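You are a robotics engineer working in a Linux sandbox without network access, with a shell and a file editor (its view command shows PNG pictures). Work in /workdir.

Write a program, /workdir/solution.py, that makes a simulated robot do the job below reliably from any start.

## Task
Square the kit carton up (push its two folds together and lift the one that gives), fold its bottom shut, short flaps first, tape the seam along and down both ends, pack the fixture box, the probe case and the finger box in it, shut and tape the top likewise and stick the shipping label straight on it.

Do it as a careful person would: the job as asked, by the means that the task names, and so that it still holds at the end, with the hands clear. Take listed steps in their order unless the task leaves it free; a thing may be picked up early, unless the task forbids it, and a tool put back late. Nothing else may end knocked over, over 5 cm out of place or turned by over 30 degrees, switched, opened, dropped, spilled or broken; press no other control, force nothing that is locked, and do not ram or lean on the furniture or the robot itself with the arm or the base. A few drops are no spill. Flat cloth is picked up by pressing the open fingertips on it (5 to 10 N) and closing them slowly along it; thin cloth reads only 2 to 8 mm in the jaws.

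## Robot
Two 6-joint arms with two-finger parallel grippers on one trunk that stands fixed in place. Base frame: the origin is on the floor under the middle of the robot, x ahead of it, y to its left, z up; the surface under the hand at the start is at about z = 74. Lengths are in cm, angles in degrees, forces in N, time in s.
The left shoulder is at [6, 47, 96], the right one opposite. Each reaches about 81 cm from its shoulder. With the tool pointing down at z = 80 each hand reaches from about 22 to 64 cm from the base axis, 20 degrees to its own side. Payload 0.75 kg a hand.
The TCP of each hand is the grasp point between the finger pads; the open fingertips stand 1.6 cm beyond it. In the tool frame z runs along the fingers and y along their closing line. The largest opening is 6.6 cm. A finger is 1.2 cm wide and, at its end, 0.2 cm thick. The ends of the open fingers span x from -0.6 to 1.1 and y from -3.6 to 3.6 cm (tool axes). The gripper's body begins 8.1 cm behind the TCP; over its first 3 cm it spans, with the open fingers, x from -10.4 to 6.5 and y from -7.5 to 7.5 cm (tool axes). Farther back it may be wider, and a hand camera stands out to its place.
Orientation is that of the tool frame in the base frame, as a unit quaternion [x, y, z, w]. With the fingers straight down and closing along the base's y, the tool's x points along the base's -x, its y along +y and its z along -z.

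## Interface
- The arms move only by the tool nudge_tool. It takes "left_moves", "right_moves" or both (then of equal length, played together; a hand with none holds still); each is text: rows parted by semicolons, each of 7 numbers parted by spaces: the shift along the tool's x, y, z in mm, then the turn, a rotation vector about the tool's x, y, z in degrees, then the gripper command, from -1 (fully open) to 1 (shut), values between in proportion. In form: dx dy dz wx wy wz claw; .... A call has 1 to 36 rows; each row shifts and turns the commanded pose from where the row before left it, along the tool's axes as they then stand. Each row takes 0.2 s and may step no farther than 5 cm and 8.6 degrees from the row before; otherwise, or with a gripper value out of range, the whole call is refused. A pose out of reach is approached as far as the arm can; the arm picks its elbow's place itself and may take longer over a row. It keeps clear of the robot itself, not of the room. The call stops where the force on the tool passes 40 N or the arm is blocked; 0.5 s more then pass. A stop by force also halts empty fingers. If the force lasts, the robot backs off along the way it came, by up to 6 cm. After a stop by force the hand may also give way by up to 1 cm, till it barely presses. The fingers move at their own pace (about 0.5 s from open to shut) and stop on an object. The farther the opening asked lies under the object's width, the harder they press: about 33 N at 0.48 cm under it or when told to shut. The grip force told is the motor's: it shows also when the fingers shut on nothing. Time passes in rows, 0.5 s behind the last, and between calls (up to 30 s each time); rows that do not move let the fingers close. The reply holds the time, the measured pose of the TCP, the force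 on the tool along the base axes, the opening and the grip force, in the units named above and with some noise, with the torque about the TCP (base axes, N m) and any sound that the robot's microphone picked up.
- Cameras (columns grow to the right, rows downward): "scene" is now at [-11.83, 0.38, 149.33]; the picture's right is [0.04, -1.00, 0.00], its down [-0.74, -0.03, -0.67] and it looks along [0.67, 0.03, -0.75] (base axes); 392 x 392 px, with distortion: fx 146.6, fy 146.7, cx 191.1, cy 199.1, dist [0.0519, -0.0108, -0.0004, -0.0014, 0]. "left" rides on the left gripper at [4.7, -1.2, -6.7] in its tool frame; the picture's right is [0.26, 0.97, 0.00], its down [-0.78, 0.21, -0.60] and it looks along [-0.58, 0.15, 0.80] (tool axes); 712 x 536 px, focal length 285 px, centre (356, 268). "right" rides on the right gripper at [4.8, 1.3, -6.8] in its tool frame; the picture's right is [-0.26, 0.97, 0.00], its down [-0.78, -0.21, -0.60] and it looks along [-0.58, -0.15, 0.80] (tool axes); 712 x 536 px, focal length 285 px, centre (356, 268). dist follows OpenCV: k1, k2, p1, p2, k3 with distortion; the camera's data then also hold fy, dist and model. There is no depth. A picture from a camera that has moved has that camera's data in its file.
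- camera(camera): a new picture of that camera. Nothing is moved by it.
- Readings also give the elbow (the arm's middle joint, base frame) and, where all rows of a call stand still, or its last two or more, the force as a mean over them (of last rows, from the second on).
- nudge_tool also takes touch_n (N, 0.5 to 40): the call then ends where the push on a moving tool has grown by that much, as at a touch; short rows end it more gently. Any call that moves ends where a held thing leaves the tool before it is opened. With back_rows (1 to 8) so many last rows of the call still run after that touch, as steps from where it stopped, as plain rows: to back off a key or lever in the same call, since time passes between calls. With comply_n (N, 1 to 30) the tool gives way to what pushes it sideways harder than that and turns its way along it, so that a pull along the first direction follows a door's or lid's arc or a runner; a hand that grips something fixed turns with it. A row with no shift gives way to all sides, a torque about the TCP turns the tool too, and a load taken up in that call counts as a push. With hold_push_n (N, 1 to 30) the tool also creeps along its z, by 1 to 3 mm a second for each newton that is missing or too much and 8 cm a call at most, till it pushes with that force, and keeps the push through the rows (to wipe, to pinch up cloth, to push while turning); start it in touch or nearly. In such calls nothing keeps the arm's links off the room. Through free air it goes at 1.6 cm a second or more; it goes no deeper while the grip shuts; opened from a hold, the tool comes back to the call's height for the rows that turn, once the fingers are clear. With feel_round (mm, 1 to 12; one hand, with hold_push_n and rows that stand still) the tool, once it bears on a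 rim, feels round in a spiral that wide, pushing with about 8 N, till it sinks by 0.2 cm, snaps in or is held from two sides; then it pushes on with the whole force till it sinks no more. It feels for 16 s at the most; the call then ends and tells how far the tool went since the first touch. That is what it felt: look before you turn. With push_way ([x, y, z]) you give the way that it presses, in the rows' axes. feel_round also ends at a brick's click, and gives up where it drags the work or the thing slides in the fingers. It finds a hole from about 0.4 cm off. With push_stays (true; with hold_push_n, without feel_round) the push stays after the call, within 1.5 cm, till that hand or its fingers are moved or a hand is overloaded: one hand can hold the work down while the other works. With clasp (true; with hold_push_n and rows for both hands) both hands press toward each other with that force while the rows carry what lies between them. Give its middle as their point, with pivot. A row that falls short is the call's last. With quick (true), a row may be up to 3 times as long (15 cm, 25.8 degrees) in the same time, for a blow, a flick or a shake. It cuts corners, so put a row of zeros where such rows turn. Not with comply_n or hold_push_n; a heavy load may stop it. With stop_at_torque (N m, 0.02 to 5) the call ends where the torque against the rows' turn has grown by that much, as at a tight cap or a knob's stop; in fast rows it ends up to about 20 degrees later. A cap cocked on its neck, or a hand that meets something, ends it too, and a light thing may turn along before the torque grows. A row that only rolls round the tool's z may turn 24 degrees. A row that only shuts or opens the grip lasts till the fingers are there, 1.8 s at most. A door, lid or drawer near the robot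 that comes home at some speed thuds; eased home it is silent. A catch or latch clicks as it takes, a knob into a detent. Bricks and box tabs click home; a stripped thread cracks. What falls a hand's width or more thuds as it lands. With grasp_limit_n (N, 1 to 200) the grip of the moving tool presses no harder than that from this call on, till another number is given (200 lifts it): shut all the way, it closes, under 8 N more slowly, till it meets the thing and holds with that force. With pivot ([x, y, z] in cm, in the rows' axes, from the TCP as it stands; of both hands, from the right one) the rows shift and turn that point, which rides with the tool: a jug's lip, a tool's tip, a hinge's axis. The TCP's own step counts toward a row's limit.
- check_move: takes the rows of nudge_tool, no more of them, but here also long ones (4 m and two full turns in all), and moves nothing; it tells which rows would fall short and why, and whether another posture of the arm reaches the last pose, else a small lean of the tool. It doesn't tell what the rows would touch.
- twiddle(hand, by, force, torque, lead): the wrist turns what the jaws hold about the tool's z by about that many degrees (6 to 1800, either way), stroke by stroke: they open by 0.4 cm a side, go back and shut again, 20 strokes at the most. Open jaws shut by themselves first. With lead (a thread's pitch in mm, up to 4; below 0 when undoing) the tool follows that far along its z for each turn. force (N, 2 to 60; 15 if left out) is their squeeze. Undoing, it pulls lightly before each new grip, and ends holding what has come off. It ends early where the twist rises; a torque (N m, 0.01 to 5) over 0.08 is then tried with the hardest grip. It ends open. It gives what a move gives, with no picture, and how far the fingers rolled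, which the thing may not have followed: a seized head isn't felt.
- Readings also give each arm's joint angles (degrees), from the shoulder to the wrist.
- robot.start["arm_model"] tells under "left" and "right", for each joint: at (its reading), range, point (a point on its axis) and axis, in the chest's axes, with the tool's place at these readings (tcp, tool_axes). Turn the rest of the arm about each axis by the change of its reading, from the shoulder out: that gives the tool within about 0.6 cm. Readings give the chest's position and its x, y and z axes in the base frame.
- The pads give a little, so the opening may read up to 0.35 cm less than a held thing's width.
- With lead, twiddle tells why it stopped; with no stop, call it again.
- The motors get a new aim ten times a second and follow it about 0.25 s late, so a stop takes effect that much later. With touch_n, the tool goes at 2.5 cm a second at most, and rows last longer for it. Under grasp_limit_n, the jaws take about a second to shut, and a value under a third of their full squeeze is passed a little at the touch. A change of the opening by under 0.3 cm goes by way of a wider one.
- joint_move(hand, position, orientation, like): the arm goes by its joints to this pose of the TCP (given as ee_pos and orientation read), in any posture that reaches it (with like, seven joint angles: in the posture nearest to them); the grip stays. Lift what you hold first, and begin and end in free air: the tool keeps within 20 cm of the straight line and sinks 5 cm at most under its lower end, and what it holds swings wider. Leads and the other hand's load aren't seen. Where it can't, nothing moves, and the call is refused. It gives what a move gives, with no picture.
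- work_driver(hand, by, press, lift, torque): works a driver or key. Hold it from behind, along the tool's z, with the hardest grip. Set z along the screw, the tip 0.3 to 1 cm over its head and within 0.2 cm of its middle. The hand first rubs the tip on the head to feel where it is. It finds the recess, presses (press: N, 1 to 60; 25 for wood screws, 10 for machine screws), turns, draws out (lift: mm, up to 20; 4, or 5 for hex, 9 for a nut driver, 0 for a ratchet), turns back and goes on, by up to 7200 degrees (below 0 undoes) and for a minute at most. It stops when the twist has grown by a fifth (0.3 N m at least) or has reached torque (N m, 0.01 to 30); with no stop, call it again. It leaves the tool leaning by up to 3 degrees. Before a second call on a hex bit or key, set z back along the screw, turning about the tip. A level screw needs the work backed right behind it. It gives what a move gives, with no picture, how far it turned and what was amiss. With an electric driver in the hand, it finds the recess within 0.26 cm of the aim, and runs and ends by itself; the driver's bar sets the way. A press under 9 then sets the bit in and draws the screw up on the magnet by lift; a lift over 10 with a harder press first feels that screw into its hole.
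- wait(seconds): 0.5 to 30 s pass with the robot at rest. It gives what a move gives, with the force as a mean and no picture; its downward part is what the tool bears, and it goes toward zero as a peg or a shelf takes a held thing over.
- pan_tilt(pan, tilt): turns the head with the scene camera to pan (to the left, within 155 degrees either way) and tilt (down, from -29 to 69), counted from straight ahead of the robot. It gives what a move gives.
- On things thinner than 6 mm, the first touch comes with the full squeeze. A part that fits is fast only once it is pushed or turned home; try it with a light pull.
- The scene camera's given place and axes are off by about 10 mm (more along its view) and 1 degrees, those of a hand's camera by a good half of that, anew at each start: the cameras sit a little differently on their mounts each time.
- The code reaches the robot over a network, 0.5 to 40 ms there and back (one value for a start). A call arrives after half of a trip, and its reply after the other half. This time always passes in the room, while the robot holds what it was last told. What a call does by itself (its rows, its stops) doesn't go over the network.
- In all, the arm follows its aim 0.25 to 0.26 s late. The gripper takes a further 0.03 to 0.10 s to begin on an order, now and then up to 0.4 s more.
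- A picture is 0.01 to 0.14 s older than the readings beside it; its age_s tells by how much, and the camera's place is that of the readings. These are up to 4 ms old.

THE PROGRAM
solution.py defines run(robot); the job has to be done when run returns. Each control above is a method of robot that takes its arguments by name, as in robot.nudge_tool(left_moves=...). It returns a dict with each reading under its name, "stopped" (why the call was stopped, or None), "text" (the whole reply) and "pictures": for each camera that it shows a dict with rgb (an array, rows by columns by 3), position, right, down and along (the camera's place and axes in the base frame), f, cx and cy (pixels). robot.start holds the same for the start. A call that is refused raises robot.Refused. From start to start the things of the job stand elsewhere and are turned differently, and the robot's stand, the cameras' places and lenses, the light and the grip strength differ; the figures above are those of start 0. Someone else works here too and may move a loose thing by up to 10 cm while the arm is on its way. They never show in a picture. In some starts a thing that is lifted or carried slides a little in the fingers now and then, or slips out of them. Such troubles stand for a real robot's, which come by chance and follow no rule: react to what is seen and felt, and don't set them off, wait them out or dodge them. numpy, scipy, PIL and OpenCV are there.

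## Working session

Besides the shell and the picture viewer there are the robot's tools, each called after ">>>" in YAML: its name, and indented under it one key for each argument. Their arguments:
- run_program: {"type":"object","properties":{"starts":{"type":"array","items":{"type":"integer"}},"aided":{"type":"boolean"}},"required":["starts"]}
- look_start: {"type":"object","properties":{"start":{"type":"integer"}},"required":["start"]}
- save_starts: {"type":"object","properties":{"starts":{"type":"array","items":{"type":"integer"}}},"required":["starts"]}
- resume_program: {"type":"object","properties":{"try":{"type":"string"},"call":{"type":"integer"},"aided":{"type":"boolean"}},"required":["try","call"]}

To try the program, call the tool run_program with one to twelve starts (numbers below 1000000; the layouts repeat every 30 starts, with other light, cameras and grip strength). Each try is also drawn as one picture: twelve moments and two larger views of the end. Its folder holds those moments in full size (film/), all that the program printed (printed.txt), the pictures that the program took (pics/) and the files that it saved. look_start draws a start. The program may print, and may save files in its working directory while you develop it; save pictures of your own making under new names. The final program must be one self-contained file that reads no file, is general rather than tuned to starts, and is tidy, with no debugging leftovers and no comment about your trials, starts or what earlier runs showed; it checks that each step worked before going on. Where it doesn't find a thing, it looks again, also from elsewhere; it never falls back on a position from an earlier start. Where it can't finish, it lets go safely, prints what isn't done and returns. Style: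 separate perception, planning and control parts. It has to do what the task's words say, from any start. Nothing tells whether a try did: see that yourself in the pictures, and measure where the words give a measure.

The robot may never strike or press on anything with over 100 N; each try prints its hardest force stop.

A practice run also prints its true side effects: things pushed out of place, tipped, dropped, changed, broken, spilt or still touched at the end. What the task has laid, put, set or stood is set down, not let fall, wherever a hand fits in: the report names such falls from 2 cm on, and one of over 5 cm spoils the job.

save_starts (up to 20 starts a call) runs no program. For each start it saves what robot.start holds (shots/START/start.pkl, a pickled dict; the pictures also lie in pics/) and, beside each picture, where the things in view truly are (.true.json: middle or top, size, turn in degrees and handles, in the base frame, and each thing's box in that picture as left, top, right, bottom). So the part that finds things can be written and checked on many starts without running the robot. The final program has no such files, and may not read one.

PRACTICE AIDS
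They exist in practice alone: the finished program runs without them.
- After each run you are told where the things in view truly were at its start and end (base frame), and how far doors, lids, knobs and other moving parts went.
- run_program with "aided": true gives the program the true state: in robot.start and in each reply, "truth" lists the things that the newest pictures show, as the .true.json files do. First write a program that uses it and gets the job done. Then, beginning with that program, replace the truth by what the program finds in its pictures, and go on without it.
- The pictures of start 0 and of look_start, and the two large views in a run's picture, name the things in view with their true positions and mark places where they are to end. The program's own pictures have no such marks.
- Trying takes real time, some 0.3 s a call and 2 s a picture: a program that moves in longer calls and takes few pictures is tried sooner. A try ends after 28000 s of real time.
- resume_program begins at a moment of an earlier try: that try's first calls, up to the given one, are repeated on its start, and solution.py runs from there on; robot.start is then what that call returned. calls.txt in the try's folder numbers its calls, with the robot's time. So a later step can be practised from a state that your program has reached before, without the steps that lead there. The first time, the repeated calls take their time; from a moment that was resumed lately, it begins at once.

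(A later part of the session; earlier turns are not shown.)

```bash
cd /workdir; cat src/p4a_camera.py
```

```text
# ======================================================================================
# Perception: cameras, colours and outlines
# ======================================================================================

MOST_POSES = 350000  # that a search tries at once


class Camera:
    """What is learnt about a camera: its true place on its mount and the colour that it gives the grey table."""

    def __init__(self, picture, arm=None):
        self.arm, self.mount, self.grey = arm, np.eye(4), np.ones(3)
        view = View(picture, self)
        self.seat = inv(arm.reading) @ view.given if arm else None  # its pose in the tool frame
        table = view.unrolled(on_table(46, 0), 16, 44, 1).reshape(-1, 3)
        tint = np.log((table[:, 0] + 1) / (table[:, 2] + 1))
        self.grey = np.median(table[(tint > -0.4) & (tint < 0.16) & (table.mean(1) > 64)], axis=0)


class View:
    """A picture together with the camera that took it."""

    def __init__(self, picture, camera):
        self.camera = camera
        self.colour = ((np.asarray(picture["rgb"]) + 4.0) / camera.grey).astype(np.float32)
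        self.K = np.array([[picture["f"], 0, picture["cx"]], [0, picture.get("fy", picture["f"]), picture["cy"]],
                           [0, 0, 1]])
        self.lens = np.array(picture.get("dist", np.zeros(5)), float)
        axes = np.array([picture["right"], picture["down"], picture["along"]]).T
        self.given = frame(picture["position"], Rotation.from_matrix(axes).as_matrix())
        self.motors = camera.arm and camera.arm.motors
        self.place()

    def place(self):
        """Works out the camera's true pose from the calibration."""
        arm = self.camera.arm
        self.pose = (arm.correction(self.motors) if arm else np.eye(4)) @ self.given @ self.camera.mount

    def pixels_per_cm(self, pose):
        return self.K[0, 0] / np.linalg.norm(pose[:3, 3] - self.pose[:3, 3])

    def rays(self, pixels):
        """Unit directions, in the camera's axes."""
        flat = cv2.undistortPoints(np.asarray(pixels, float).reshape(-1, 1, 2), self.K, self.lens)[:, 0]
        rays = np.c_[flat, np.ones(len(flat))]
        return rays / np.linalg.norm(rays, axis=1, keepdims=True)

    def looks_past(self, x, rays):
        """Whether rays pass that x before they meet the table."""
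        eye, rays = self.pose[:3, 3], rays @ self.pose[:3, :3].T
        return rays[:, 0] * (eye[2] - TABLE) > -rays[:, 2] * (x - eye[0])

    def project(self, points):
        """Pixels of points; those behind or far beside the camera land outside the picture."""
        local = apply(inv(self.pose), points)
        ahead = local[..., 2] > 0.4 * np.linalg.norm(local[..., :2], axis=-1)
        x, y = np.moveaxis(local[..., :2] / np.where(ahead, local[..., 2], np.inf)[..., None], -1, 0)
        (k1, k2, p1, p2, k3), r2 = self.lens, x * x + y * y
        swell = 1 + r2 * (k1 + r2 * (k2 + r2 * k3))
        bent = np.stack([x * swell + 2 * p1 * x * y + p2 * (r2 + 2 * x * x),
                         y * swell + 2 * p2 * x * y + p1 * (r2 + 2 * y * y)], -1)
        return np.where(ahead[..., None], bent * np.diag(self.K)[:2] + self.K[:2, 2], -1000.0)

    def unrolled(self, plane, half_x, half_y, per_cm):
        """The picture as it lies on the xy plane of a pose; columns run along x and rows along y."""
        xs, ys = np.meshgrid(*[np.arange(-round(h * per_cm), round(h * per_cm) + 1) / per_cm for h in (half_x, half_y)])
        return sample(self.colour, self.project(apply(plane, np.stack([xs, ys, 0 * xs], -1))))


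def sample(image, pixels):
    """An image's values at a table of pixels; zero outside."""
    return cv2.remap(image, pixels.astype(np.float32), None, cv2.INTER_LINEAR)


def paint(colour, name):
    """Where an image, balanced on the table's grey, shows a colour."""
    red, green, blue = np.moveaxis(np.log(cv2.GaussianBlur(colour, (0, 0), 0.7) + 1e-3), -1, 0)
    warm, yellow, value = red - green, green - blue, np.exp(np.maximum(np.maximum(red, green), blue))
    amber = (warm > 0.27) & (yellow > 0.55)
    if name == "white":
        around = np.where(value < 0.5, 1, value)[::6, ::6]
        around = cv2.medianBlur((100 * around.clip(0, 2.5)).astype(np.uint8), 2 * (len(value) ** 2 // 20000) + 1) / 100
        return (value > 1.1 * cv2.resize(around, value.shape[::-1])) & (abs(warm + yellow) < 0.3)
    return {"card": (warm + yellow > 0.3) & (yellow > 0.15) & (warm > 0.08) & (warm < 0.42) & ~amber & (value > 0.15),
            "amber": amber & (warm < 0.6) & (value > 0.15),
            "red": (warm > 0.5) & (yellow < 0.35) & (value > 0.2),
            "orange": np.select([value > 1.25, value > 0.7], [(warm > 0.34) | (warm > np.maximum(0.12, yellow - 0.06)), warm > 0.34],
                                (warm > 0.5) & (value > 0.3)) & (yellow > 0.1),
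            "blue": (warm + yellow < -0.4) & (value > 0.2),
            "black": (value < 0.42) & (abs(warm + yellow) < 0.25)}[name]


def morph(mask, operation, size):
    return cv2.morphologyEx(mask.astype(np.uint8), operation, cv2.getStructuringElement(cv2.MORPH_ELLIPSE, (size, size)))


def outline_gaps(blocks, view, rays):
    """By how many pixels rays pass outside the outline of the blocks."""
    poses, halves = map(np.array, zip(*blocks))
    poses = inv(view.pose) @ poses
    eye = -np.einsum("nji,nj->ni", poses[:, :3, :3], poses[:, :3, 3])
    bounding = (eye @ SIDE_A.T > halves @ abs(SIDE_A).T) != (eye @ SIDE_B.T > halves @ abs(SIDE_B).T)
    normals = np.cross((SIDE_A + SIDE_B) * halves[:, None] - eye[:, None], np.cross(SIDE_A, SIDE_B))
    normals *= np.sign((normals * (SIDE_A + SIDE_B)).sum(-1, keepdims=True)) / np.linalg.norm(normals, axis=-1, keepdims=True)
    gaps = np.einsum("nij,nej->nei", poses[:, :3, :3], normals) @ rays.T
    return view.K[0, 0] * np.where(bounding[..., None], gaps, -1).max(1).min(0)


def outline_rays(view, mask, blocks, leeway):
    """Rays to the rim of those patches of a warm colour that lie within some pixels of the blocks.

    Stretches where the robot or the picture's border cuts a patch off are left out.
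    """
    grain = 2 * round(view.K[0, 0] / 100) + 1
    count, labels = cv2.connectedComponents(morph(mask, cv2.MORPH_OPEN, 3))
    rows, columns = np.nonzero(labels[::2, ::2])
    if not len(rows):
        return np.zeros((0, 3))
    chosen = slice(None, None, len(rows) // 3000 + 1)
    near = outline_gaps(blocks, view, view.rays(2 * np.c_[columns, rows][chosen])) < leeway
    owners = labels[::2, ::2][rows, columns][chosen]
    sizes, shares = np.bincount(labels.ravel()), np.bincount(owners, near, count) / (np.bincount(owners, None, count) + 0.5)
    patch = morph(((shares > 0.6) & (sizes > 0.03 * sizes[shares > 0.6].sum()))[labels], cv2.MORPH_CLOSE, grain)
    rims = cv2.findContours(patch, cv2.RETR_EXTERNAL, cv2.CHAIN_APPROX_NONE)[0]
    hidden = np.pad(morph(paint(view.colour, "black"), cv2.MORPH_OPEN, grain)[1:-1, 1:-1], 1, constant_values=1)
    hidden = morph(hidden, cv2.MORPH_DILATE, grain + 4)
    points = np.array([p for rim in rims for p in rim[::grain // 2 + 1, 0] if not hidden[p[1], p[0]]])
    if len(points) < 8:
        return np.zeros((0, 3))
    soft = cv2.GaussianBlur(patch.astype(np.float32), (0, 0), 2)
    outward = -np.stack([cv2.Sobel(soft, -1, *way)[points[:, 1], points[:, 0]] for way in ((1, 0), (0, 1))], -1)
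    outward /= np.linalg.norm(outward, axis=1, keepdims=True) + 1e-9
    steps = np.arange(-2.5, 3.01, 0.5)
    warmth = sample(view.colour[..., 0] - view.colour[..., 2], points[:, None] + steps[:, None] * outward[:, None])
    fall = np.maximum(warmth[:, :-1] - warmth[:, 1:], 1e-6) ** 2
    return view.rays(points + outward * (fall @ (steps[1:] - 0.25) / fall.sum(1))[:, None])


def fit(gaps, spreads, first=None, scales=(20, 8, 3, 1)):
    """The numbers, near zero by their spreads, that close the gaps (in pixels); gaps that won't close are ignored."""
    numbers, spreads = np.zeros(len(spreads)) if first is None else first, np.asarray(spreads, float)
    for scale in scales:
        def errors(x):
            gap = gaps(x) / scale
            return np.r_[0.3 * np.sign(gap) * np.sqrt(np.log1p(gap * gap)), x / spreads]
        numbers = least_squares(errors, numbers, x_scale=spreads, ftol=2e-3, max_nfev=15).x
    return numbers


def likeness(view, thing, poses, blur, coloured):
    """How well the picture shows the thing, with that share of it in its colour, in each of the poses: from 0 to 1."""
    def pixels(points):
        return view.project(np.einsum("nij,kj->nki", poses[:, :3, :3], points) + poses[:, None, :3, 3])
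    tint = np.ones(len(poses))
    for colour, spots in thing.spots.items():
        mask = cv2.GaussianBlur(paint(view.colour, colour).astype(np.float32), (0, 0), blur)
        shares = np.concatenate([sample(mask, part).mean(1) for part in np.array_split(pixels(spots), len(poses) // 30000 + 1)])
        tint *= np.minimum(1, shares / coloured)
    likely = np.argsort(-tint)[:12000]
    scores, poses = np.zeros(len(poses)), poses[likely]
    eye = np.einsum("nji,nj->ni", poses[:, :3, :3], view.pose[:3, 3] - poses[:, :3, 3])
    facing = (np.einsum("nek,efk->nef", eye[:, None] - thing.edges[:, 0], thing.edges[:, 2:]) > 0).any(-1)
    first, last = pixels(thing.edges[:, 0])[:, :, None], pixels(thing.edges[:, 1])[:, :, None]
    length = np.linalg.norm(last - first, axis=-1, keepdims=True) + 1e-6
    points = first + np.linspace(0, 1, 6)[:, None] * (last - first)
    across = blur * (last - first) @ [[0, 1], [-1, 0]] / length
    image = np.log(cv2.GaussianBlur(view.colour, (0, 0), 0.6 * blur) + 0.25)
    inner, outer = (sample(image, (points + side * across).reshape(len(poses), -1, 2)) for side in (-1, 1))
    change = (inner - outer) * (inner * outer != 0)
    change = np.linalg.norm(change.reshape(len(poses), -1, 3, 2, 3).mean(3), axis=-1)
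    weights = facing * np.linalg.norm(thing.edges[:, 1] - thing.edges[:, 0], axis=1)
    scores[likely] = tint[likely] * ((change / (change + 0.12)).mean(2) * weights).sum(1) / weights.sum(1)
    return scores


def search(view, thing, guess, spans, allowed=None, coloured=0.5):
    """The pose that fits best within the spans (a shift and a turn) of the guess, in its axes, and its likeness."""
    spans, step = np.array(spans, float), min(0.7, max(spans[:3]) / 6)
    sizes = np.repeat([1, 110 / thing.size[0]], 3)
    while np.prod(2 * np.ceil(spans / (step * sizes)) + 1) > MOST_POSES:
        step *= 1.1
    for _ in range(4):
        counts = np.ceil(spans / (step * sizes))
        grid = np.stack(np.meshgrid(*[np.linspace(-s, s, int(2 * n + 1)) for s, n in zip(spans, counts)]), -1).reshape(-1, 6)
        poses = np.tile(guess, (len(grid), 1, 1))
        poses[:, :3, 3] += grid[:, :3] @ guess[:3, :3].T
        poses[:, :3, :3] = guess[:3, :3] @ Rotation.from_rotvec(grid[:, 3:], degrees=True).as_matrix()
        poses = poses if allowed is None else poses[allowed(poses[:, :3, 3])]
        if not len(poses):
            return guess, 0.0
        scores = likeness(view, thing, poses, max(1.0, 0.6 * step * view.pixels_per_cm(guess)), coloured)
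        guess, spans, step = poses[scores.argmax()], np.minimum(spans, 2 * step * sizes), step / 2.2
    return guess, scores.max()
```

```bash
cd /workdir; cat src/p4b_find.py
```

```text
# ======================================================================================
# Perception: finding and checking the things
# ======================================================================================

CARTON_SPREADS = [5, 5, 8, 2] + [5] * 8
BACKDROP = 63.0  # behind this x stands the leaflet, whose pictures have the colour of card
SEEN = 0.4  # the likeness from which a thing counts as found


def find_flat_carton(view):
    """The flat carton, roughly, or None."""
    card = morph(paint(view.unrolled(on_table(50, 0), 30, 50, 2), "card"), cv2.MORPH_OPEN, 13)
    for rim in cv2.findContours(card, cv2.RETR_EXTERNAL, cv2.CHAIN_APPROX_SIMPLE)[0]:
        corners = cv2.boxPoints(cv2.minAreaRect(rim)) / 2 + [20, -50]
        across, along = sorted(np.diff(corners[:3], axis=0), key=np.linalg.norm)
        lengths = np.linalg.norm([across, along], axis=1)
        if abs(lengths - [2 * (LONG_HINGE + FLAP), 2 * (HALF_LENGTH + HALF_WIDTH)]).max() < 4:
            return Carton(on_table(*corners.mean(0), wrap(heading_of(along) - 90, 180)))
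    return None


def fit_outline(views, model, spreads, leeway):
    """Fits numbers from which a model gives the carton, within a leeway in cm.

    Gives that carton and, for each view that shows enough of it, the share of its outline that fits.
    """
    def gaps(x):
        blocks = model(x).blocks()
        return [outline_gaps(blocks, view, rim) for view, rim in zip(views, rims)]
    numbers = np.zeros(len(spreads))
    for near, scales in ((leeway, (30, 10, 3)), (1, (2, 1))):
        carton = model(numbers)
        masks = [paint(view.colour, "card") | paint(view.colour, "amber") & (carton.bottom[0] > 45) for view in views]
        rims = [outline_rays(view, mask, carton.blocks(), near * view.pixels_per_cm(carton.place))
                for view, mask in zip(views, masks)]
        numbers = fit(lambda x: np.concatenate(gaps(x)), spreads, numbers, scales)
    counted = [gap[(gap < 2.5) | ~view.looks_past(BACKDROP, rim)] for view, rim, gap in zip(views, rims, gaps(numbers))]
    return model(numbers), [np.mean(abs(gap) < 2.5) for gap in counted if len(gap) > 25] or [0.0]


def calibrate(views, flat):
    """Finds the joints' offsets, the arms' lean and the cameras' mounts with which all views agree on the flat carton."""
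    def model(x):
        for camera, own in zip(cameras, x[3:].reshape(-1, 14)):
            camera.mount = twist(own[:6])
            if camera.arm:
                foot = frame(camera.arm.shoulder)
                camera.arm.offset, camera.arm.lean = own[6:12], foot @ twist([0, 0, 0, *own[12:], 0]) @ inv(foot)
        for view in views:
            view.place()
        return flat.changed(np.r_[x[:3], np.zeros(9)])
    cameras, spreads = list(dict.fromkeys(view.camera for view in views)), [3, 3, 3]
    for camera in cameras:
        spreads += [0.4, 0.4, 1, 0.5, 0.5, 0.5] + [3] * 6 + [0.4] * 2 if camera.arm else [1, 1, 2] + [1] * 11
    return fit_outline(views, model, spreads, 6)


def fit_carton(views, guesses, leeway=6):
    """The carton that, starting from one of the guesses, fits the views best, and the share of its outline that fits."""
    fits = [fit_outline(views, guess.changed, CARTON_SPREADS, leeway) for guess in guesses]
    return max(((carton, np.mean(shares)) for carton, shares in fits), key=lambda found: found[1])


def find_thing(view, thing, middle, span, allowed=None):
    """A thing that lies level, within a span (x, y) of a point: its pose, with x away from the robot, and its likeness."""
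    pose, score = search(view, thing, frame(middle, rot(X, thing.roll)), [*span, 0, 0, 0, thing.period / 2], allowed)
    if score < 0.55 and thing.toppled:
        other = find_thing(view, thing.toppled, middle + (thing.toppled.height - thing.height) * Z, span, allowed)
        if other[1] > score + 0.1:
            return other
    pose = search(view, thing, pose, [1.2, 1.2, 0, 0, 0, 6], coloured=0.2)[0]  # by its edges, which glare doesn't shift
    return frame(pose[:3, 3], rot(Z, wrap(heading_of(pose[:3, 0]), thing.period)) @ rot(X, thing.roll)), score


def find_inside(view, box, carton, level):
    """A box in the open carton: its pose and likeness. It lies flat at that level, unless another pose fits much better."""
    def in_sight(points):
        eye = view.pose[:3, 3]
        return carton.holds(points) & carton.holds(points + (eye - points) * (TABLE + RIM - 3 - points[:, 2:]) / (eye - points)[:, 2:])

    def at(height):
        return find_thing(view, box, apply(carton.place, [0, 0, height + box.size[2] / 2]), (11, 11), in_sight)

    def better(other):
        return other if other[1] > found[1] + 0.1 else found
    found = at(level)
    for height in {FLOOR, FLOOR + 3} - {level} if found[1] < 0.6 else ():
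        found = better(at(height))
    if 0.15 < found[1] < 0.55:
        found = better(search(view, box, found[0], [1.5, 1.5, 2, 35, 25, 8], in_sight))
    return found


def agree(thing, A, B, within):
    """Whether two level poses of a thing are much the same."""
    turn = wrap(heading_of(A[:3, 0]) - heading_of(B[:3, 0]), thing.period)
    return np.linalg.norm(A[:3, 3] - B[:3, 3]) < within and abs(turn) < 8 * within


def tape_shows(views, carton):
    """The shares of the right end, the seam and the left end that show tape: warmer than card, or redder and with a sheen."""
    def outdoes(values, by):
        return values[:2] > values[2:].max(0) + by
    end, lid, shares = HALF_LENGTH + CARD, carton.lid, []
    for first, last, normal in (((-end, lid - 1), (-end, lid - 3), -Y), ((1 - end, lid), (end - 1, lid), Z),
                                ((end, lid - 1), (end, lid - 3), Y)):
        points = apply(carton.place, [[[x, y, z] for x in (-1, 1, -5.5, 5.5)] for y, z in np.linspace(first, last, 12)])
        taped = np.zeros((2, 12), bool)
        for view in views:
            if (view.pose[:3, 3] - points[0, 0]) @ carton.place[:3, :3] @ normal > 0:
                red, green, blue = np.log(sample(cv2.GaussianBlur(view.colour, (0, 0), 1), view.project(points)) + 0.02).T
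                taped |= outdoes(np.maximum(red - blue, 0.45), 0.12) | outdoes(red - green, 0.02) & outdoes(2 * red - green, 0.1)
        shares.append(taped.mean())
    return shares


class Sight:
    """The robot's cameras."""

    def __init__(self, motion):
        self.motion = motion
        self.cameras = {name: Camera(picture, motion.arms.get(name)) for name, picture in motion.robot.start["pictures"].items()}

    def view(self, name):
        return View(self.motion.picture(name), self.cameras[name])

    def viewpoint(self, arm, target, R, distance):
        """The tool pose with axes R from which the hand's camera sees the target clear of the fingers."""
        seat = self.cameras[arm.name].seat
        return arm.raised(tip_at(target, R, apply(seat, distance * unit([0, -0.3, 1]))), TABLE)
```

```bash
cd /workdir; cat src/p5_carton.py; cat src/p8_job.py
```

```text
# ======================================================================================
# Planning: handling the carton
# ======================================================================================

WORK_PLACE = on_table(45, -6)
PACKING_PLACE = on_table(37, -2)
TURNING_PLACES = {1: WORK_PLACE, 2: on_table(40, -3), 3: PACKING_PLACE}  # where each quarter turn ends
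TAPING_PLACE = on_table(37, -11, 50)
LABELLING_PLACE = on_table(41, -6, 15)
# Where the hands clasp the ends (x, z from their middle), and their roll and dip, for each quarter turn
CLASPS = {1: (-1.2, 1.2, -45, 33), 2: (-1.2, 1.2, -45, 33), 3: (-2.7, 3.8, -65, 33)}
HEEL, TOE = np.array([0.6, 0, 1.6]), np.array([-0.6, 0, 1.6])  # the fingertips' edges on and off the camera's side
KNUCKLE = np.array([-0.75, 0, 1.1])  # on the fingers' edge, a little above the toe
HELD_LENGTH = HALF_LENGTH + CARD


def square_up(m, carton, ready):
    """Squeezes the carton's two folds together, so that the right one rises, and carries it to the work place."""
    def hands(angle, force, place, dip=74, lift=0):
        low = np.array([0, HALF_LENGTH, CARD])
        high = low + rot(X, -lift) @ [0, -2 * HALF_LENGTH - 2 * HALF_WIDTH * cos(angle), 2 * HALF_WIDTH * sin(angle)]
        way = place[:3, :3] @ unit(high - low)
        brace = np.interp(angle, [0, 20, 40], [4, 3, 0]) + max(0, force - 15)  # the table's friction backs the left hand
        fold = low + [0, 1.2 * sin(dip) + angle / 90 * CARD, np.interp(angle, [20, 40], [-CARD, -0.1])]
        left = place @ tip_at(fold, pointing(-90, dip), HEEL)
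        right = place @ tip_at(high + 0.3 * Z, pointing(90, np.interp(angle, [20, 90], [78, 92])), KNUCKLE)
        return (left, min(force, 15) * way * [1, 1, 0] - brace * Z), (right, -force * way)
    first = FLAT if carton.shear < 6 else min(carton.shear, 45)
    floor = carton.place @ frame(HALF_WIDTH * cos(carton.shear) * Y)  # under the wall that lies on the table
    (left, _), (right, _), along = *hands(first, 0, floor, 86), floor[:3, 1]
    for arm in m.arms.values():
        m.set_opening(arm, OPEN_WIDTH)
    m.travel(22, left=shifted(left, 2 * (Z - along)), right=shifted(right, 2 * (Z + along)))  # clear of things beside it
    ready()
    m.move(shifted(left, 2 * Z + 0.7 * along), shifted(right, 2 * Z - along), step=0.8)
    m.move((shifted(left, 0.6 * along), -3 * Z), shifted(right, -0.6 * along), step=0.5)
    m.move(*hands(first, 10, floor), step=0.3, turn=2)
    for angle, force in ((FLAT, 22), (6, 22), (12, 20), (20, 16), (30, 12), (45, 7)):
        if angle >= first:
            m.move(*hands(angle, force, floor), step=0.3 if angle < 25 else 0.8, turn=3)
    m.play(hands(45, 4, floor, 74, 2), hands(50, 4, WORK_PLACE, 40, 2),
           *[hands(angle, 3, WORK_PLACE, 38, 1) for angle in (65, 80, 90)], step=0.8, turn=3)


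def lock_square(m):
    """Holds the squared carton down and starts a short flap, whose edges then keep the walls from springing back."""
    def finger(angle, gap=0.0):
        turn = rot(Z, -angle)
        point = [-SHORT_HINGE, -HALF_LENGTH, HALF_WIDTH] + turn @ [-5.5, -0.6 - gap, 0]
        return WORK_PLACE @ tip_at(point, pointing(70, 25)), turn @ (3 * Y * (gap == 0))
    left, right = m.left, m.right
    m.go(right, (about(apply(right.goal, KNUCKLE), X, -20) @ right.goal, right.push), step=0.5, turn=3)
    m.go(right, (right.goal, Y - 10 * Z), rest=1)
    press = WORK_PLACE @ tip_at([0, 7.5, 2 * (HALF_WIDTH + CARD) - 0.2], pointing(-90, 50), HEEL)
    m.go(left, [shifted(left.goal, [0, 2, 3]), shifted(left.goal, [0, 4, 20]), shifted(press, 2 * Z)], step=2)
    m.go(left, (press, -14 * Z), step=0.5, rest=1)
    m.go(right, shifted(right.goal, [0, -2, 4]), step=1)
    fold = [finger(0, 2)] + [finger(angle) for angle in range(0, 81, 10)]
    m.set_opening(right, 0)
    m.travel(22, right=[finger(0, 4)] + fold)
    m.go(right, fold, step=0.8)
    m.go(right, [finger(40, 1), finger(10, 5)], step=1.5)
    m.go(left, shifted(left.goal, 3 * Z), step=1)
    return Carton(WORK_PLACE, LYING, 84, (0, 0, 0, 43))


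def carry(m, carton, place, tips, ready):
    """Clasps the carton by its ends and sets it down at a place, tipped away from the robot by a quarter turn or none."""
    def hands(share, gap=0.0, lift=0.0):
        angle = 90 * share
        height = carton.middle * cos(angle) + moved.middle * sin(angle) if tips else carton.middle
        middle = shifted(between(carton.place, place, share), (height + lift) * Z)
        body = middle @ frame(R=rot(Y, tips * angle))
        return [(body @ tip_at([x, side * (HELD_LENGTH + gap), z], rot(Y, roll) @ pointing(-90 * side, dip), TOE),
                 -side * middle[:3, 1] * (8 if gap == 0 else 0)) for side in (1, -1)]
    moved = replace(carton, place=place, turns=carton.turns + tips)
    x, z, roll, dip = CLASPS[moved.turns] if tips else (0, 2.5, 0, 68 if carton.upper[2] > 45 else 55)
    stages = [hands(0, 2), hands(0, 0.5), hands(0), hands(0)] + [hands(k / 10, lift=1.5) for k in range(11)]
    stages += [hands(1, lift=0.25), hands(1, 0.3), hands(1, 2)]
    m.set_opening(m.left, 0)
    m.set_opening(m.right, OPEN_WIDTH)
    m.travel(carton.middle + 12, left=[stage[0] for stage in stages], right=[stage[1] for stage in stages])
    ready()
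    m.play(*stages[1:4], step=0.6)
    m.play(*stages[4:-3], step=1.5, turn=4)
    m.play(*stages[-3:], step=0.5)
    return moved


def spread_flaps(m, carton, ready):
    """Bends the upper long flaps outward, out of the hands' way."""
    def hands(angle, radius=6.3, gap=0.0, moment=0.0):
        stage = []
        for side in (1, -1):
            turn = rot(Y, side * angle)
            point = [side * HALF_WIDTH, 0, carton.middle + LONG_HINGE] + turn @ [-side * (0.5 + gap), 0, radius]
            stage.append((carton.place @ tip_at(point, pointing(-80 * side, 56)),
                          carton.place[:3, :3] @ turn @ X * side * moment / radius))
        return stage
    stages = [hands(0, 11, 2), hands(0, gap=2), hands(0, moment=10)] + [hands(angle, moment=40) for angle in (12, 25, 40)]
    stages += [hands(20), hands(10, gap=1.5), hands(0, 11, 2)]
    for arm in m.arms.values():
        m.set_opening(arm, 0)
    m.travel(carton.lid + 13, left=[stage[0] for stage in stages], right=[stage[1] for stage in stages])
    ready()
    m.play(*stages[1:6], step=0.8)
    m.play(*stages[6:], step=1.5)
    return carton.folded(-14, 0)


def fold_short_flaps(m, carton, ready):
    """Bends the upper short flaps right in, so that they spring back no farther than level, and carries the carton on.

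    The walls wedge the bent flaps; a squeeze toward the carton's two sharp corners frees them.
    """
    def outside(lean, depth, gap=0.0, force=0.0, down=0.0, skew=0.0, at=carton.place):
        return [(at @ tip_at([side * skew, side * (HELD_LENGTH + gap), hinge - depth],
                             rot(X, -side * lean) @ pointing(0, 90), [0, side * OPEN_WIDTH / 2, 1.6]),
                 at[:3, :3] @ [-side * force * skew / HALF_LENGTH, -side * force, -down]) for side in (1, -1)]

    def inside(lean, force):
        return [(carton.place @ tip_at([0, side * (HALF_LENGTH - CARD), hinge],
                                       rot(X, -side * lean) @ pointing(0, 90), [0, -side * OPEN_WIDTH / 2, -3.4]),
                 side * force * carton.place[:3, 1]) for side in (1, -1)]
    hinge, target, corner = carton.middle + SHORT_HINGE, TAPING_PLACE, 2.5 * (carton.turns - 2)
    bend = [outside(45, 1.5, 6.5), outside(45, 1.5, 2, 6), outside(45, 1.5, 0, 10), outside(30, 1.8, 0, 5, 3),
            outside(30, 5.8, 0.3, 0, 5), inside(22, 7), inside(14, 10)]
    for arm in m.arms.values():
        m.set_opening(arm, OPEN_WIDTH)
    m.travel(hinge + FLAP + 5, left=[stage[0] for stage in bend], right=[stage[1] for stage in bend])
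    ready()
    m.play(*bend[1:], step=0.8, turn=3)
    bent = all(np.linalg.norm(arm.off_goal()) < 2.5 for arm in m.arms.values())
    m.play(inside(22, 0), outside(30, 5.8, 1.2), outside(30, 1, 1.2), outside(35, 1.3, 1.2, skew=corner), step=1.5)
    if not bent:
        raise Failure("a short flap would not bend in")
    m.play(*[outside(35, 1.3, 0, force, 1, corner) for force in (3, 6, 10)], step=0.4, rest=2)
    m.play(outside(30, 1.5, 0, 5, skew=corner), outside(30, 1.3, 0, 5, skew=corner, at=target), step=0.8, turn=3)
    m.play(outside(30, 1.5, 0.5, skew=corner, at=target), outside(35, 1.5, 2, skew=corner, at=target),
           outside(35, -3, 6, at=target), step=1, turn=3)
    return replace(carton, place=target).folded(np.mean(carton.upper[:2]), 92)


def fold_long_flaps(m, carton, ready):
    """The right hand folds the near long flap; the left backs the carton, folds the far one and then holds both."""
    def on_flap(side, angle, radius, y, gap, moment):
        turn = rot(Y, -side * angle)
        force = (gap == 0) * np.interp(angle, [0, 12, 90], [0.2, 0.8, 1]) * moment / radius
        point = [side * HALF_WIDTH, y, carton.middle + LONG_HINGE] + turn @ [side * (CARD + gap), 0, radius]
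        return point, place[:3, :3] @ turn @ X * -side * force

    def near(angle, gap=0.0, moment=45):
        point, force = on_flap(-1, max(angle, near_rest), 6.3, -0.5, gap, moment)
        return place @ tip_at(point, pointing(0, 50), TOE if angle < 50 else HEEL), force

    def far(angle, gap=0.0, moment=50, radius=5.4, y=9, dip=50):
        point, force = on_flap(1, max(angle, far_rest), radius, y, gap, moment)
        return place @ tip_at(point, pointing(-90, dip), HEEL + [0, OPEN_WIDTH / 2, 0]), force

    def backing(angle, gap=0.0):
        return far(angle, gap, 45, 6.3, 1.5, 46)
    place, (near_rest, far_rest) = carton.place, carton.upper[:2]
    for arm in m.arms.values():
        m.set_opening(arm, OPEN_WIDTH)
    if far_rest > 35:  # both have been down before, and the left hand's two fingers press them home
        hold, force = far(90, moment=85)
        m.travel(carton.lid + 15, left=[shifted(hold, 8 * Z), hold])
        ready()
        m.go(m.left, [shifted(hold, 5 * Z), (shifted(hold, 3 * Z), force), (hold, 1.3 * force), (hold, force)], step=0.6, rest=1)
        return carton.folded(90, 92)
    m.travel(carton.lid + 15, left=[backing(far_rest, 3.5), backing(14), far(far_rest, 1), far(45), far(90)],
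             right=[near(near_rest, 2), near(45), near(90)])
    ready()
    angles = ((near_rest, far_rest), (near_rest + 12, far_rest + 8), (25, 14), (35, 14), (45, 12), (55, 8), (70, 3))
    m.play(*[(backing(b), near(a)) for a, b in angles], (backing(0, 1), near(80)), (backing(far_rest / 2, 2), near(90)), step=0.7)
    m.move(far(far_rest / 2, 1), near(90, moment=80), step=1.5)
    m.go(m.left, [far(angle) for angle in range(0, 91, 10)] + [far(90, moment=85)], step=0.7, rest=1)
    shut = all(arm.off_goal()[2] < 1.2 for arm in m.arms.values())
    m.go(m.right, [shifted(m.right.goal, 3 * Z), shifted(m.right.goal, place[:3, :3] @ [-2, -6, 8])], step=1.5)
    if not shut:
        raise Failure("a long flap would not go down")
    return carton.folded(90, 92)


# ======================================================================================
# Planning: the job
# ======================================================================================

HOME = np.array([35.0, -18, 117, 0, 71, 0])  # clear of the work and of the head's view
SURVEY = {  # postures well above the table that tell the joints' offsets apart
    "left": [[52, 52, 40, 34, 90, 110], [64, 0, 116, -46, 30, 48], [74, 34, 58, -28, 106, -38], [44, 32, 76, -20, 82, -94],
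             [38, 52, 46, 42, 70, -84], [14, -30, 154, 62, 46, -138], [-10, 2, 110, 52, 76, -116]],
    "right": [[20, -24, 144, 72, 24, -42], [-6, 32, 90, 46, 88, -118], [-18, -14, 152, 54, 66, -154], [64, 26, 90, -22, 88, -34],
              [60, -12, 124, -48, 26, 30], [60, 48, 48, -40, 84, 62], [42, 42, 46, 30, 108, 74]]}
TRIES_PER_STEP = 8
SAFE_HEIGHT = 30.0  # over the table, and over the carton however it stands


class Flaw(Failure):
    """A poor result that doesn't bar the later steps, and is put up with after some tries."""

    def __init__(self, text, tries):
        super().__init__(text)
        self.tries = tries


class Job:
    """The steps of the job. Each looks first, checks its result, and can be begun again after a failure."""

    def __init__(self, robot):
        self.m = Motion(robot)
        self.sight = Sight(self.m)
        self.carton = None
        self.held = None  # a hand that holds a thing, the jaws' width on it, and a way to put it down
        self.places = {}  # where things lay when they were picked up
        self.doubted = {}  # where things were expected, but not seen
        self.flaws = []

    def steps(self):
        def shut(end, place):
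            return [(f"fold the {end}'s short flaps", self.shut_short_flaps), (f"shut and tape the {end}", self.seal),
                    ("set the carton straight", lambda: self.set_at(place, 1.5))]
        return [("find the carton", self.survey), ("square the carton up", self.square),
                ("stand it bottom up", lambda: self.turn_to(BOTTOM_UP)), *shut("bottom", on_table(43, -6)),
                ("turn it over", lambda: self.turn_to(UPRIGHT)), ("spread its flaps", self.open_top),
                *[(f"pack the {berth.box.name}", lambda berth=berth: self.pack(berth)) for berth in BERTHS],
                *shut("top", LABELLING_PLACE), ("stick the label on", self.stick_label), ("rub the label down", self.smooth_label),
                ("put the tape gun back", self.tidy_gun), ("withdraw the hands", self.go_home)]

    # Looking

    def go_home(self, hands=HANDS):
        for name in hands:
            self.m.set_opening(self.m.arms[name], OPEN_WIDTH)
        self.m.travel(SAFE_HEIGHT, **{name: self.m.arms[name].forward(HOME) for name in hands})

    def locate_carton(self, hands=HANDS, others=()):
        """Looks at the carton from the sides; it should be as last known, or else like one of the others. Gives the views."""
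        m = self.m
        for dip in (72, 62, 80):
            middle, paths = shifted(self.carton.place, self.carton.middle * Z)[:3, 3], {}
            for arm in (m.arms[name] for name in hands):
                m.set_opening(arm, OPEN_WIDTH)
                paths[arm.name] = self.sight.viewpoint(arm, middle, pointing(heading_of(middle - arm.shoulder) - 10 * arm.side, dip), 40)
            m.travel(SAFE_HEIGHT, **paths)
            views = [self.sight.view(name) for name in hands]
            carton, share = fit_carton(views, [self.carton, *others])
            if share > 0.7:
                self.carton = carton
                return views
            self.go_home(hands)
            carton, share = fit_carton([self.sight.view("scene")], [self.carton, *others], 14)
            self.carton = carton if share > 0.7 else self.carton
        raise Failure("the carton doesn't look as it should")

    def confirm_carton(self):
        """Makes sure, with the hands about to touch it, that the carton hasn't been moved."""
        seen, share = fit_carton([self.sight.view("scene")], [self.carton], 14)
        if share > 0.7 and distance(seen.place, self.carton.place)[0] > 2:
            self.carton = seen
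            raise Failure("the carton has been moved")

    def confirm(self, arm, thing, pose):
        """Makes sure, with the hand about to take it, that a thing hasn't been moved. A doubt holds till it is found there again."""
        if thing in self.doubted and agree(thing, self.doubted.pop(thing), pose, 1):
            return
        view = self.sight.view(arm.name)
        here, around = (search(view, thing, pose, [span, span, 0, 0, 0, 3 * span], coloured=0.15)[1] for span in (0.7, 4))
        if here < max(0.25, around - 0.06):
            self.doubted[thing] = pose
            raise Failure(f"the {thing.name} has been moved")

    def look_inside(self, hand, box, level):
        """The pose of a box that lies in the carton, as that hand sees it or else the other, or None."""
        middle = apply(self.carton.place, [0, 0, level])
        for name in sorted(HANDS, key=lambda name: name != hand):
            arm = self.m.arms[name]
            self.go_home([other for other in HANDS if other != name])
            self.m.set_opening(arm, OPEN_WIDTH)
            axes = pointing(heading_of(middle - arm.shoulder), 100)
            self.m.travel(RIM + 6, **{name: self.sight.viewpoint(arm, middle, axes, 38 - level)})
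            pose, score = find_inside(self.sight.view(name), box, self.carton, level)
            if name != hand:
                self.go_home([name])
            if score > SEEN:
                return pose
        return None

    def surroundings(self, things):
        """The blocks that the robot's deck and those of the things that the head sees take up."""
        view = self.sight.view("scene")
        found = [(thing, *find_thing(view, thing, [45, 0, thing.height], (24, 52), self.carton.spares)) for thing in things]
        return [DECK] + [(pose @ frame(middle), halves) for thing, pose, score in found if score > SEEN
                         for middle, halves in thing.blocks]

    def lookouts(self, arm):
        """Views of a hand's side of the table: from the head, and then from the hand as it sweeps over it."""
        self.go_home([arm.name])
        yield self.sight.view("scene")
        for x, y in ((42, 30), (54, 24), (54, 42), (34, 42), (34, 18), (54, 8)):
            target = np.array([x, arm.side * y, TABLE])
            self.m.travel(SAFE_HEIGHT, **{arm.name: self.sight.viewpoint(arm, target, pointing(heading_of(target - arm.shoulder), 80), 40)})
            yield self.sight.view(arm.name)

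    def approach(self, arm, thing, axes_for, away):
        """Finds a thing outside the carton and looks at it from near by until two looks agree. Gives its pose."""
        for view in self.lookouts(arm):
            pose, score = find_thing(view, thing, [43, 26 * arm.side, thing.height], (21, 30), self.carton.spares)
            for _ in range(3 if score > SEEN else 0):
                self.m.travel(RIM + 6, **{arm.name: self.sight.viewpoint(arm, pose[:3, 3], axes_for(pose), away)})
                seen, score = find_thing(self.sight.view(arm.name), thing, pose[:3, 3], (11, 11), self.carton.spares)
                if score > SEEN / 2 and agree(thing, seen, pose, 1.5):
                    return seen
                if score < SEEN:
                    break
                pose = seen
        raise Failure(f"the {thing.name} isn't to be found")

    # Steps

    def survey(self):
        """Finds the flat carton, and calibrates arms and cameras on it."""
        m = self.m
        for arm in m.arms.values():
            m.jump(arm, arm.angles)
        m.move(m.left.swing_to(HOME), m.right.swing_to(HOME))
        for pan, tilt in ((0, 56), (15, 48), (-15, 48), (0, 48)):
            views = [self.sight.view("scene")]
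            flat = find_flat_carton(views[0])
            if flat:
                break
            m.call("pan_tilt", pan=pan, tilt=tilt)
        else:
            raise Failure("no flat carton is to be seen")
        for arm in m.arms.values():
            for posture in SURVEY[arm.name]:
                m.go(arm, arm.swing_to(np.array(posture, float)), rest=2)
                views.append(self.sight.view(arm.name))
            m.go(arm, arm.swing_to(HOME))
        carton, shares = calibrate(views + [self.sight.view("scene")], flat)
        for arm in m.arms.values():
            m.jump(arm, arm.angles)
        if len(shares) < 12 or min(shares[0], shares[-1], np.percentile(shares, 15)) < 0.6:
            raise Failure("the views of the flat carton don't agree")
        self.carton = carton

    def square(self):
        if self.carton.shear < 76:
            square_up(self.m, self.carton, self.confirm_carton)
            self.carton = lock_square(self.m)
            self.locate_carton(others=self.carton.variants())
        if self.carton.shear < 76:
            raise Failure("the carton hasn't stayed square")

    def turn_to(self, turns):
        while self.carton.turns < turns:
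            before = self.carton
            self.carton = carry(self.m, before, TURNING_PLACES[before.turns + 1], 1, self.confirm_carton)
            self.locate_carton(others=[before])
            if self.carton.turns == before.turns:
                raise Failure("the carton hasn't turned")

    def set_at(self, place, within):
        """Carries the carton to a place, unless it stands within so many cm, and four times as many degrees, of it."""
        if max(np.divide(distance(self.carton.place, place), (1, 4))) > within:
            self.carton = carry(self.m, self.carton, place, 0, self.confirm_carton)
            self.locate_carton()

    def open_top(self):
        self.set_at(PACKING_PLACE, 3)
        self.carton = spread_flaps(self.m, self.carton, self.confirm_carton)
        self.locate_carton()
        if max(self.carton.upper[:2]) > -7:
            raise Failure("the long flaps haven't stayed apart")

    def shut_short_flaps(self):
        self.set_at(TURNING_PLACES[self.carton.turns], 4)
        self.carton = fold_short_flaps(self.m, self.carton, self.confirm_carton)
        self.locate_carton()

    def find_gun(self):
        """The gun's pose. One that has fallen elsewhere, or on its other side, is first laid back."""
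        for _ in range(3):
            gun = self.approach(self.m.right, GUN, lambda pose: pointing(heading_of(pose[:3, 0]), 90), 32)
            if gun[2, 2] > 0 and agree(GUN, gun, self.places.get(GUN, gun), 3.5):
                return gun
            if GUN in self.places:
                restore_gun(self.m, gun, self.places[GUN])
        raise Failure("the tape gun doesn't lie as it should")

    def take_gun(self):
        """Picks the gun up. Gives the hand's pose on it, as the other hand sees it."""
        m = self.m
        found = self.find_gun()
        gun = grasp_gun(m, found, self.carton, lambda: self.confirm(m.right, GUN_HANDLE, found))
        place = self.places.setdefault(GUN, gun)
        self.hold(m.right, lambda: return_gun(m, place, self.carton))
        raise_gun(m, gun, self.carton)
        held, score = search(self.sight.view("left"), HELD_GUN, m.right.pose @ inv(GUN_GRIP) @ frame(GUN_HOLD), [1.2, 0, 1, 0, 30, 0])
        if score < SEEN:
            raise Failure("the tape gun isn't seen in the hand")
        return frame(GUN_HOLD) @ inv(held) @ m.right.pose

    def is_taped(self):
        """Whether the upper flaps stay shut, and tape shows along their seam and down both ends."""
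        end = apply(self.carton.place, [0, -HALF_LENGTH, self.carton.lid - 2])
        self.m.travel(SAFE_HEIGHT, right=self.sight.viewpoint(self.m.right, end, pointing(115, 58), 24))
        views = [self.sight.view("right")] + self.locate_carton(others=[self.carton.folded(53, 92)])
        return self.carton.shut and min(tape_shows(views, self.carton)) > 0.7

    def seal(self):
        """Folds the upper long flaps and tapes the seam."""
        self.set_at(TAPING_PLACE, 2)
        if self.carton.shut and self.is_taped():
            return
        self.carton = fold_long_flaps(self.m, self.carton, self.confirm_carton)
        self.locate_carton(["right"])
        lay_tape(self.m, self.carton, self.take_gun())
        self.put_down()
        del self.places[GUN]
        if not self.is_taped():
            text = "the tape isn't seen all along the seam and on both ends"
            raise Flaw(text, tries=4) if self.carton.shut else Failure(text)

    def tidy_gun(self):
        """Lays the gun back, if it has slipped out on its way there."""
        try:
            if GUN in self.places:
                self.find_gun()
        except Failure as failure:
            raise Flaw(str(failure), tries=2) from failure

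    def pack(self, berth):
        """Sets a box in its berth, be it from the table or from where it has come to lie in the carton."""
        def grasp_at(pose):
            return box_grasp(arm, berth, pose, self.carton, obstacles)
        m, arm, box, rank = self.m, self.m.arms[berth.hand], berth.box, BERTHS.index(berth)
        self.set_at(PACKING_PLACE, 3)
        self.go_home()
        obstacles = self.surroundings([LABEL, GUN] + [later.box for later in BERTHS[rank + 1:]])
        obstacles += [(self.carton.place @ filled.rest, filled.box.size / 2) for filled in BERTHS[:rank]]
        pose = self.look_inside(arm.name, box, berth.level) if box in self.places else None
        if pose is None:
            pose = self.approach(arm, box, lambda pose: grasp_at(pose)[:3, :3], 24)
        grasp = grasp_at(pose)
        if clearance(grasp, self.carton) < -0.6:
            drag_box(m, berth, pose, self.carton, obstacles)
            raise Failure(f"the {box.name} lay too near a wall, and had to be drawn away first")
        level = pick_box(m, berth, grasp, lambda: self.confirm(arm, box, pose))
        self.places.setdefault(box, pose)
        self.hold(arm, lambda: set_box_down(m, berth, grasp))
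        if not level:
            set_box_down(m, berth, tipping_pose(arm, berth, self.places[box], self.carton, obstacles))
            self.held = None
            raise Failure(f"the {box.name} lay on its side, and had to be tipped over first")
        set_box_down(m, berth, berth.hand_pose(self.carton, grasp, pose), self.confirm_carton)
        self.held = None
        self.locate_carton()
        packed = self.look_inside(arm.name, box, berth.level)
        if packed is None or not berth.has(inv(self.carton.place) @ packed):
            raise Failure(f"the {box.name} doesn't lie in its place")

    def stick_label(self):
        m = self.m
        if LABEL not in self.places or self.label_on_carton() is None:
            self.set_at(LABELLING_PLACE, 3)
            label = self.approach(m.left, LABEL, lambda pose: pose[:3, :3] @ pointing(0, 90), 24)
            pinch_label(m, label)
            self.places[LABEL] = label
            self.hold(m.left, lambda: lay_label(m, self.carton, self.confirm_carton))
            peel_label(m, label)
            self.put_down()
            if self.label_on_carton() is None:
                raise Failure("the label isn't on the carton")

    def label_on_carton(self):
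        """The label's pose on the carton's top, or None."""
        views = self.locate_carton()
        middle = apply(self.carton.place, [0, 0, self.carton.lid])
        pose, score = max((find_thing(view, LABEL, middle, (9, 9)) for view in views), key=lambda found: found[1])
        return pose if score > SEEN else None

    def smooth_label(self):
        label = self.label_on_carton()
        if label is None:
            raise Failure("the label isn't on the carton")
        rub_label(self.m, self.carton, label)
        if abs(label[:3, 0] @ self.carton.place[:3, 0]) > sin(5):
            raise Flaw("the label sits askew", tries=1)

    # Holding things, and failures

    def hold(self, arm, way_down):
        self.held = arm, arm.width, way_down

    def put_down(self):
        """Puts down what a hand holds, unless it has slipped out."""
        arm, width, way_down = self.held
        if abs(arm.width - width) < 0.8:
            way_down()
        arm.unload()
        self.held = None

    def let_go(self):
        """Frees the hands from whatever they touch or hold."""
        m = self.m
        for _ in range(3):
            try:
                for arm in m.arms.values():
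                    if not self.held or arm is not self.held[0]:
                        m.grip(arm, OPEN_WIDTH)
                m.back_off(SAFE_HEIGHT + 12 * (m.right.load[0] > 0))
                if self.held:
                    self.put_down()
                return
            except Failure as failure:
                print(f"Withdrawing the hands: {failure}.")

    def attempt(self, name, step):
        """Does a step; after a failure it looks at the carton anew and begins again. Tells whether it succeeded."""
        for count in range(TRIES_PER_STEP):
            try:
                if count and self.carton:
                    self.locate_carton(others=self.carton.variants())
                step()
                return True
            except Failure as failure:
                print(f"Trying to {name}: {failure}.")
                self.let_go()
                if isinstance(failure, Flaw) and count + 1 >= failure.tries:
                    self.flaws.append(str(failure))
                    return True
        return False


def run(robot):
    job = Job(robot)
    steps = job.steps()
    while steps and job.attempt(*steps[0]):
        del steps[0]
    undone = job.flaws + [name for name, _ in steps]
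    print(f"Not done: {'; '.join(undone)}." if undone else "The carton is packed, taped and labelled.")
```

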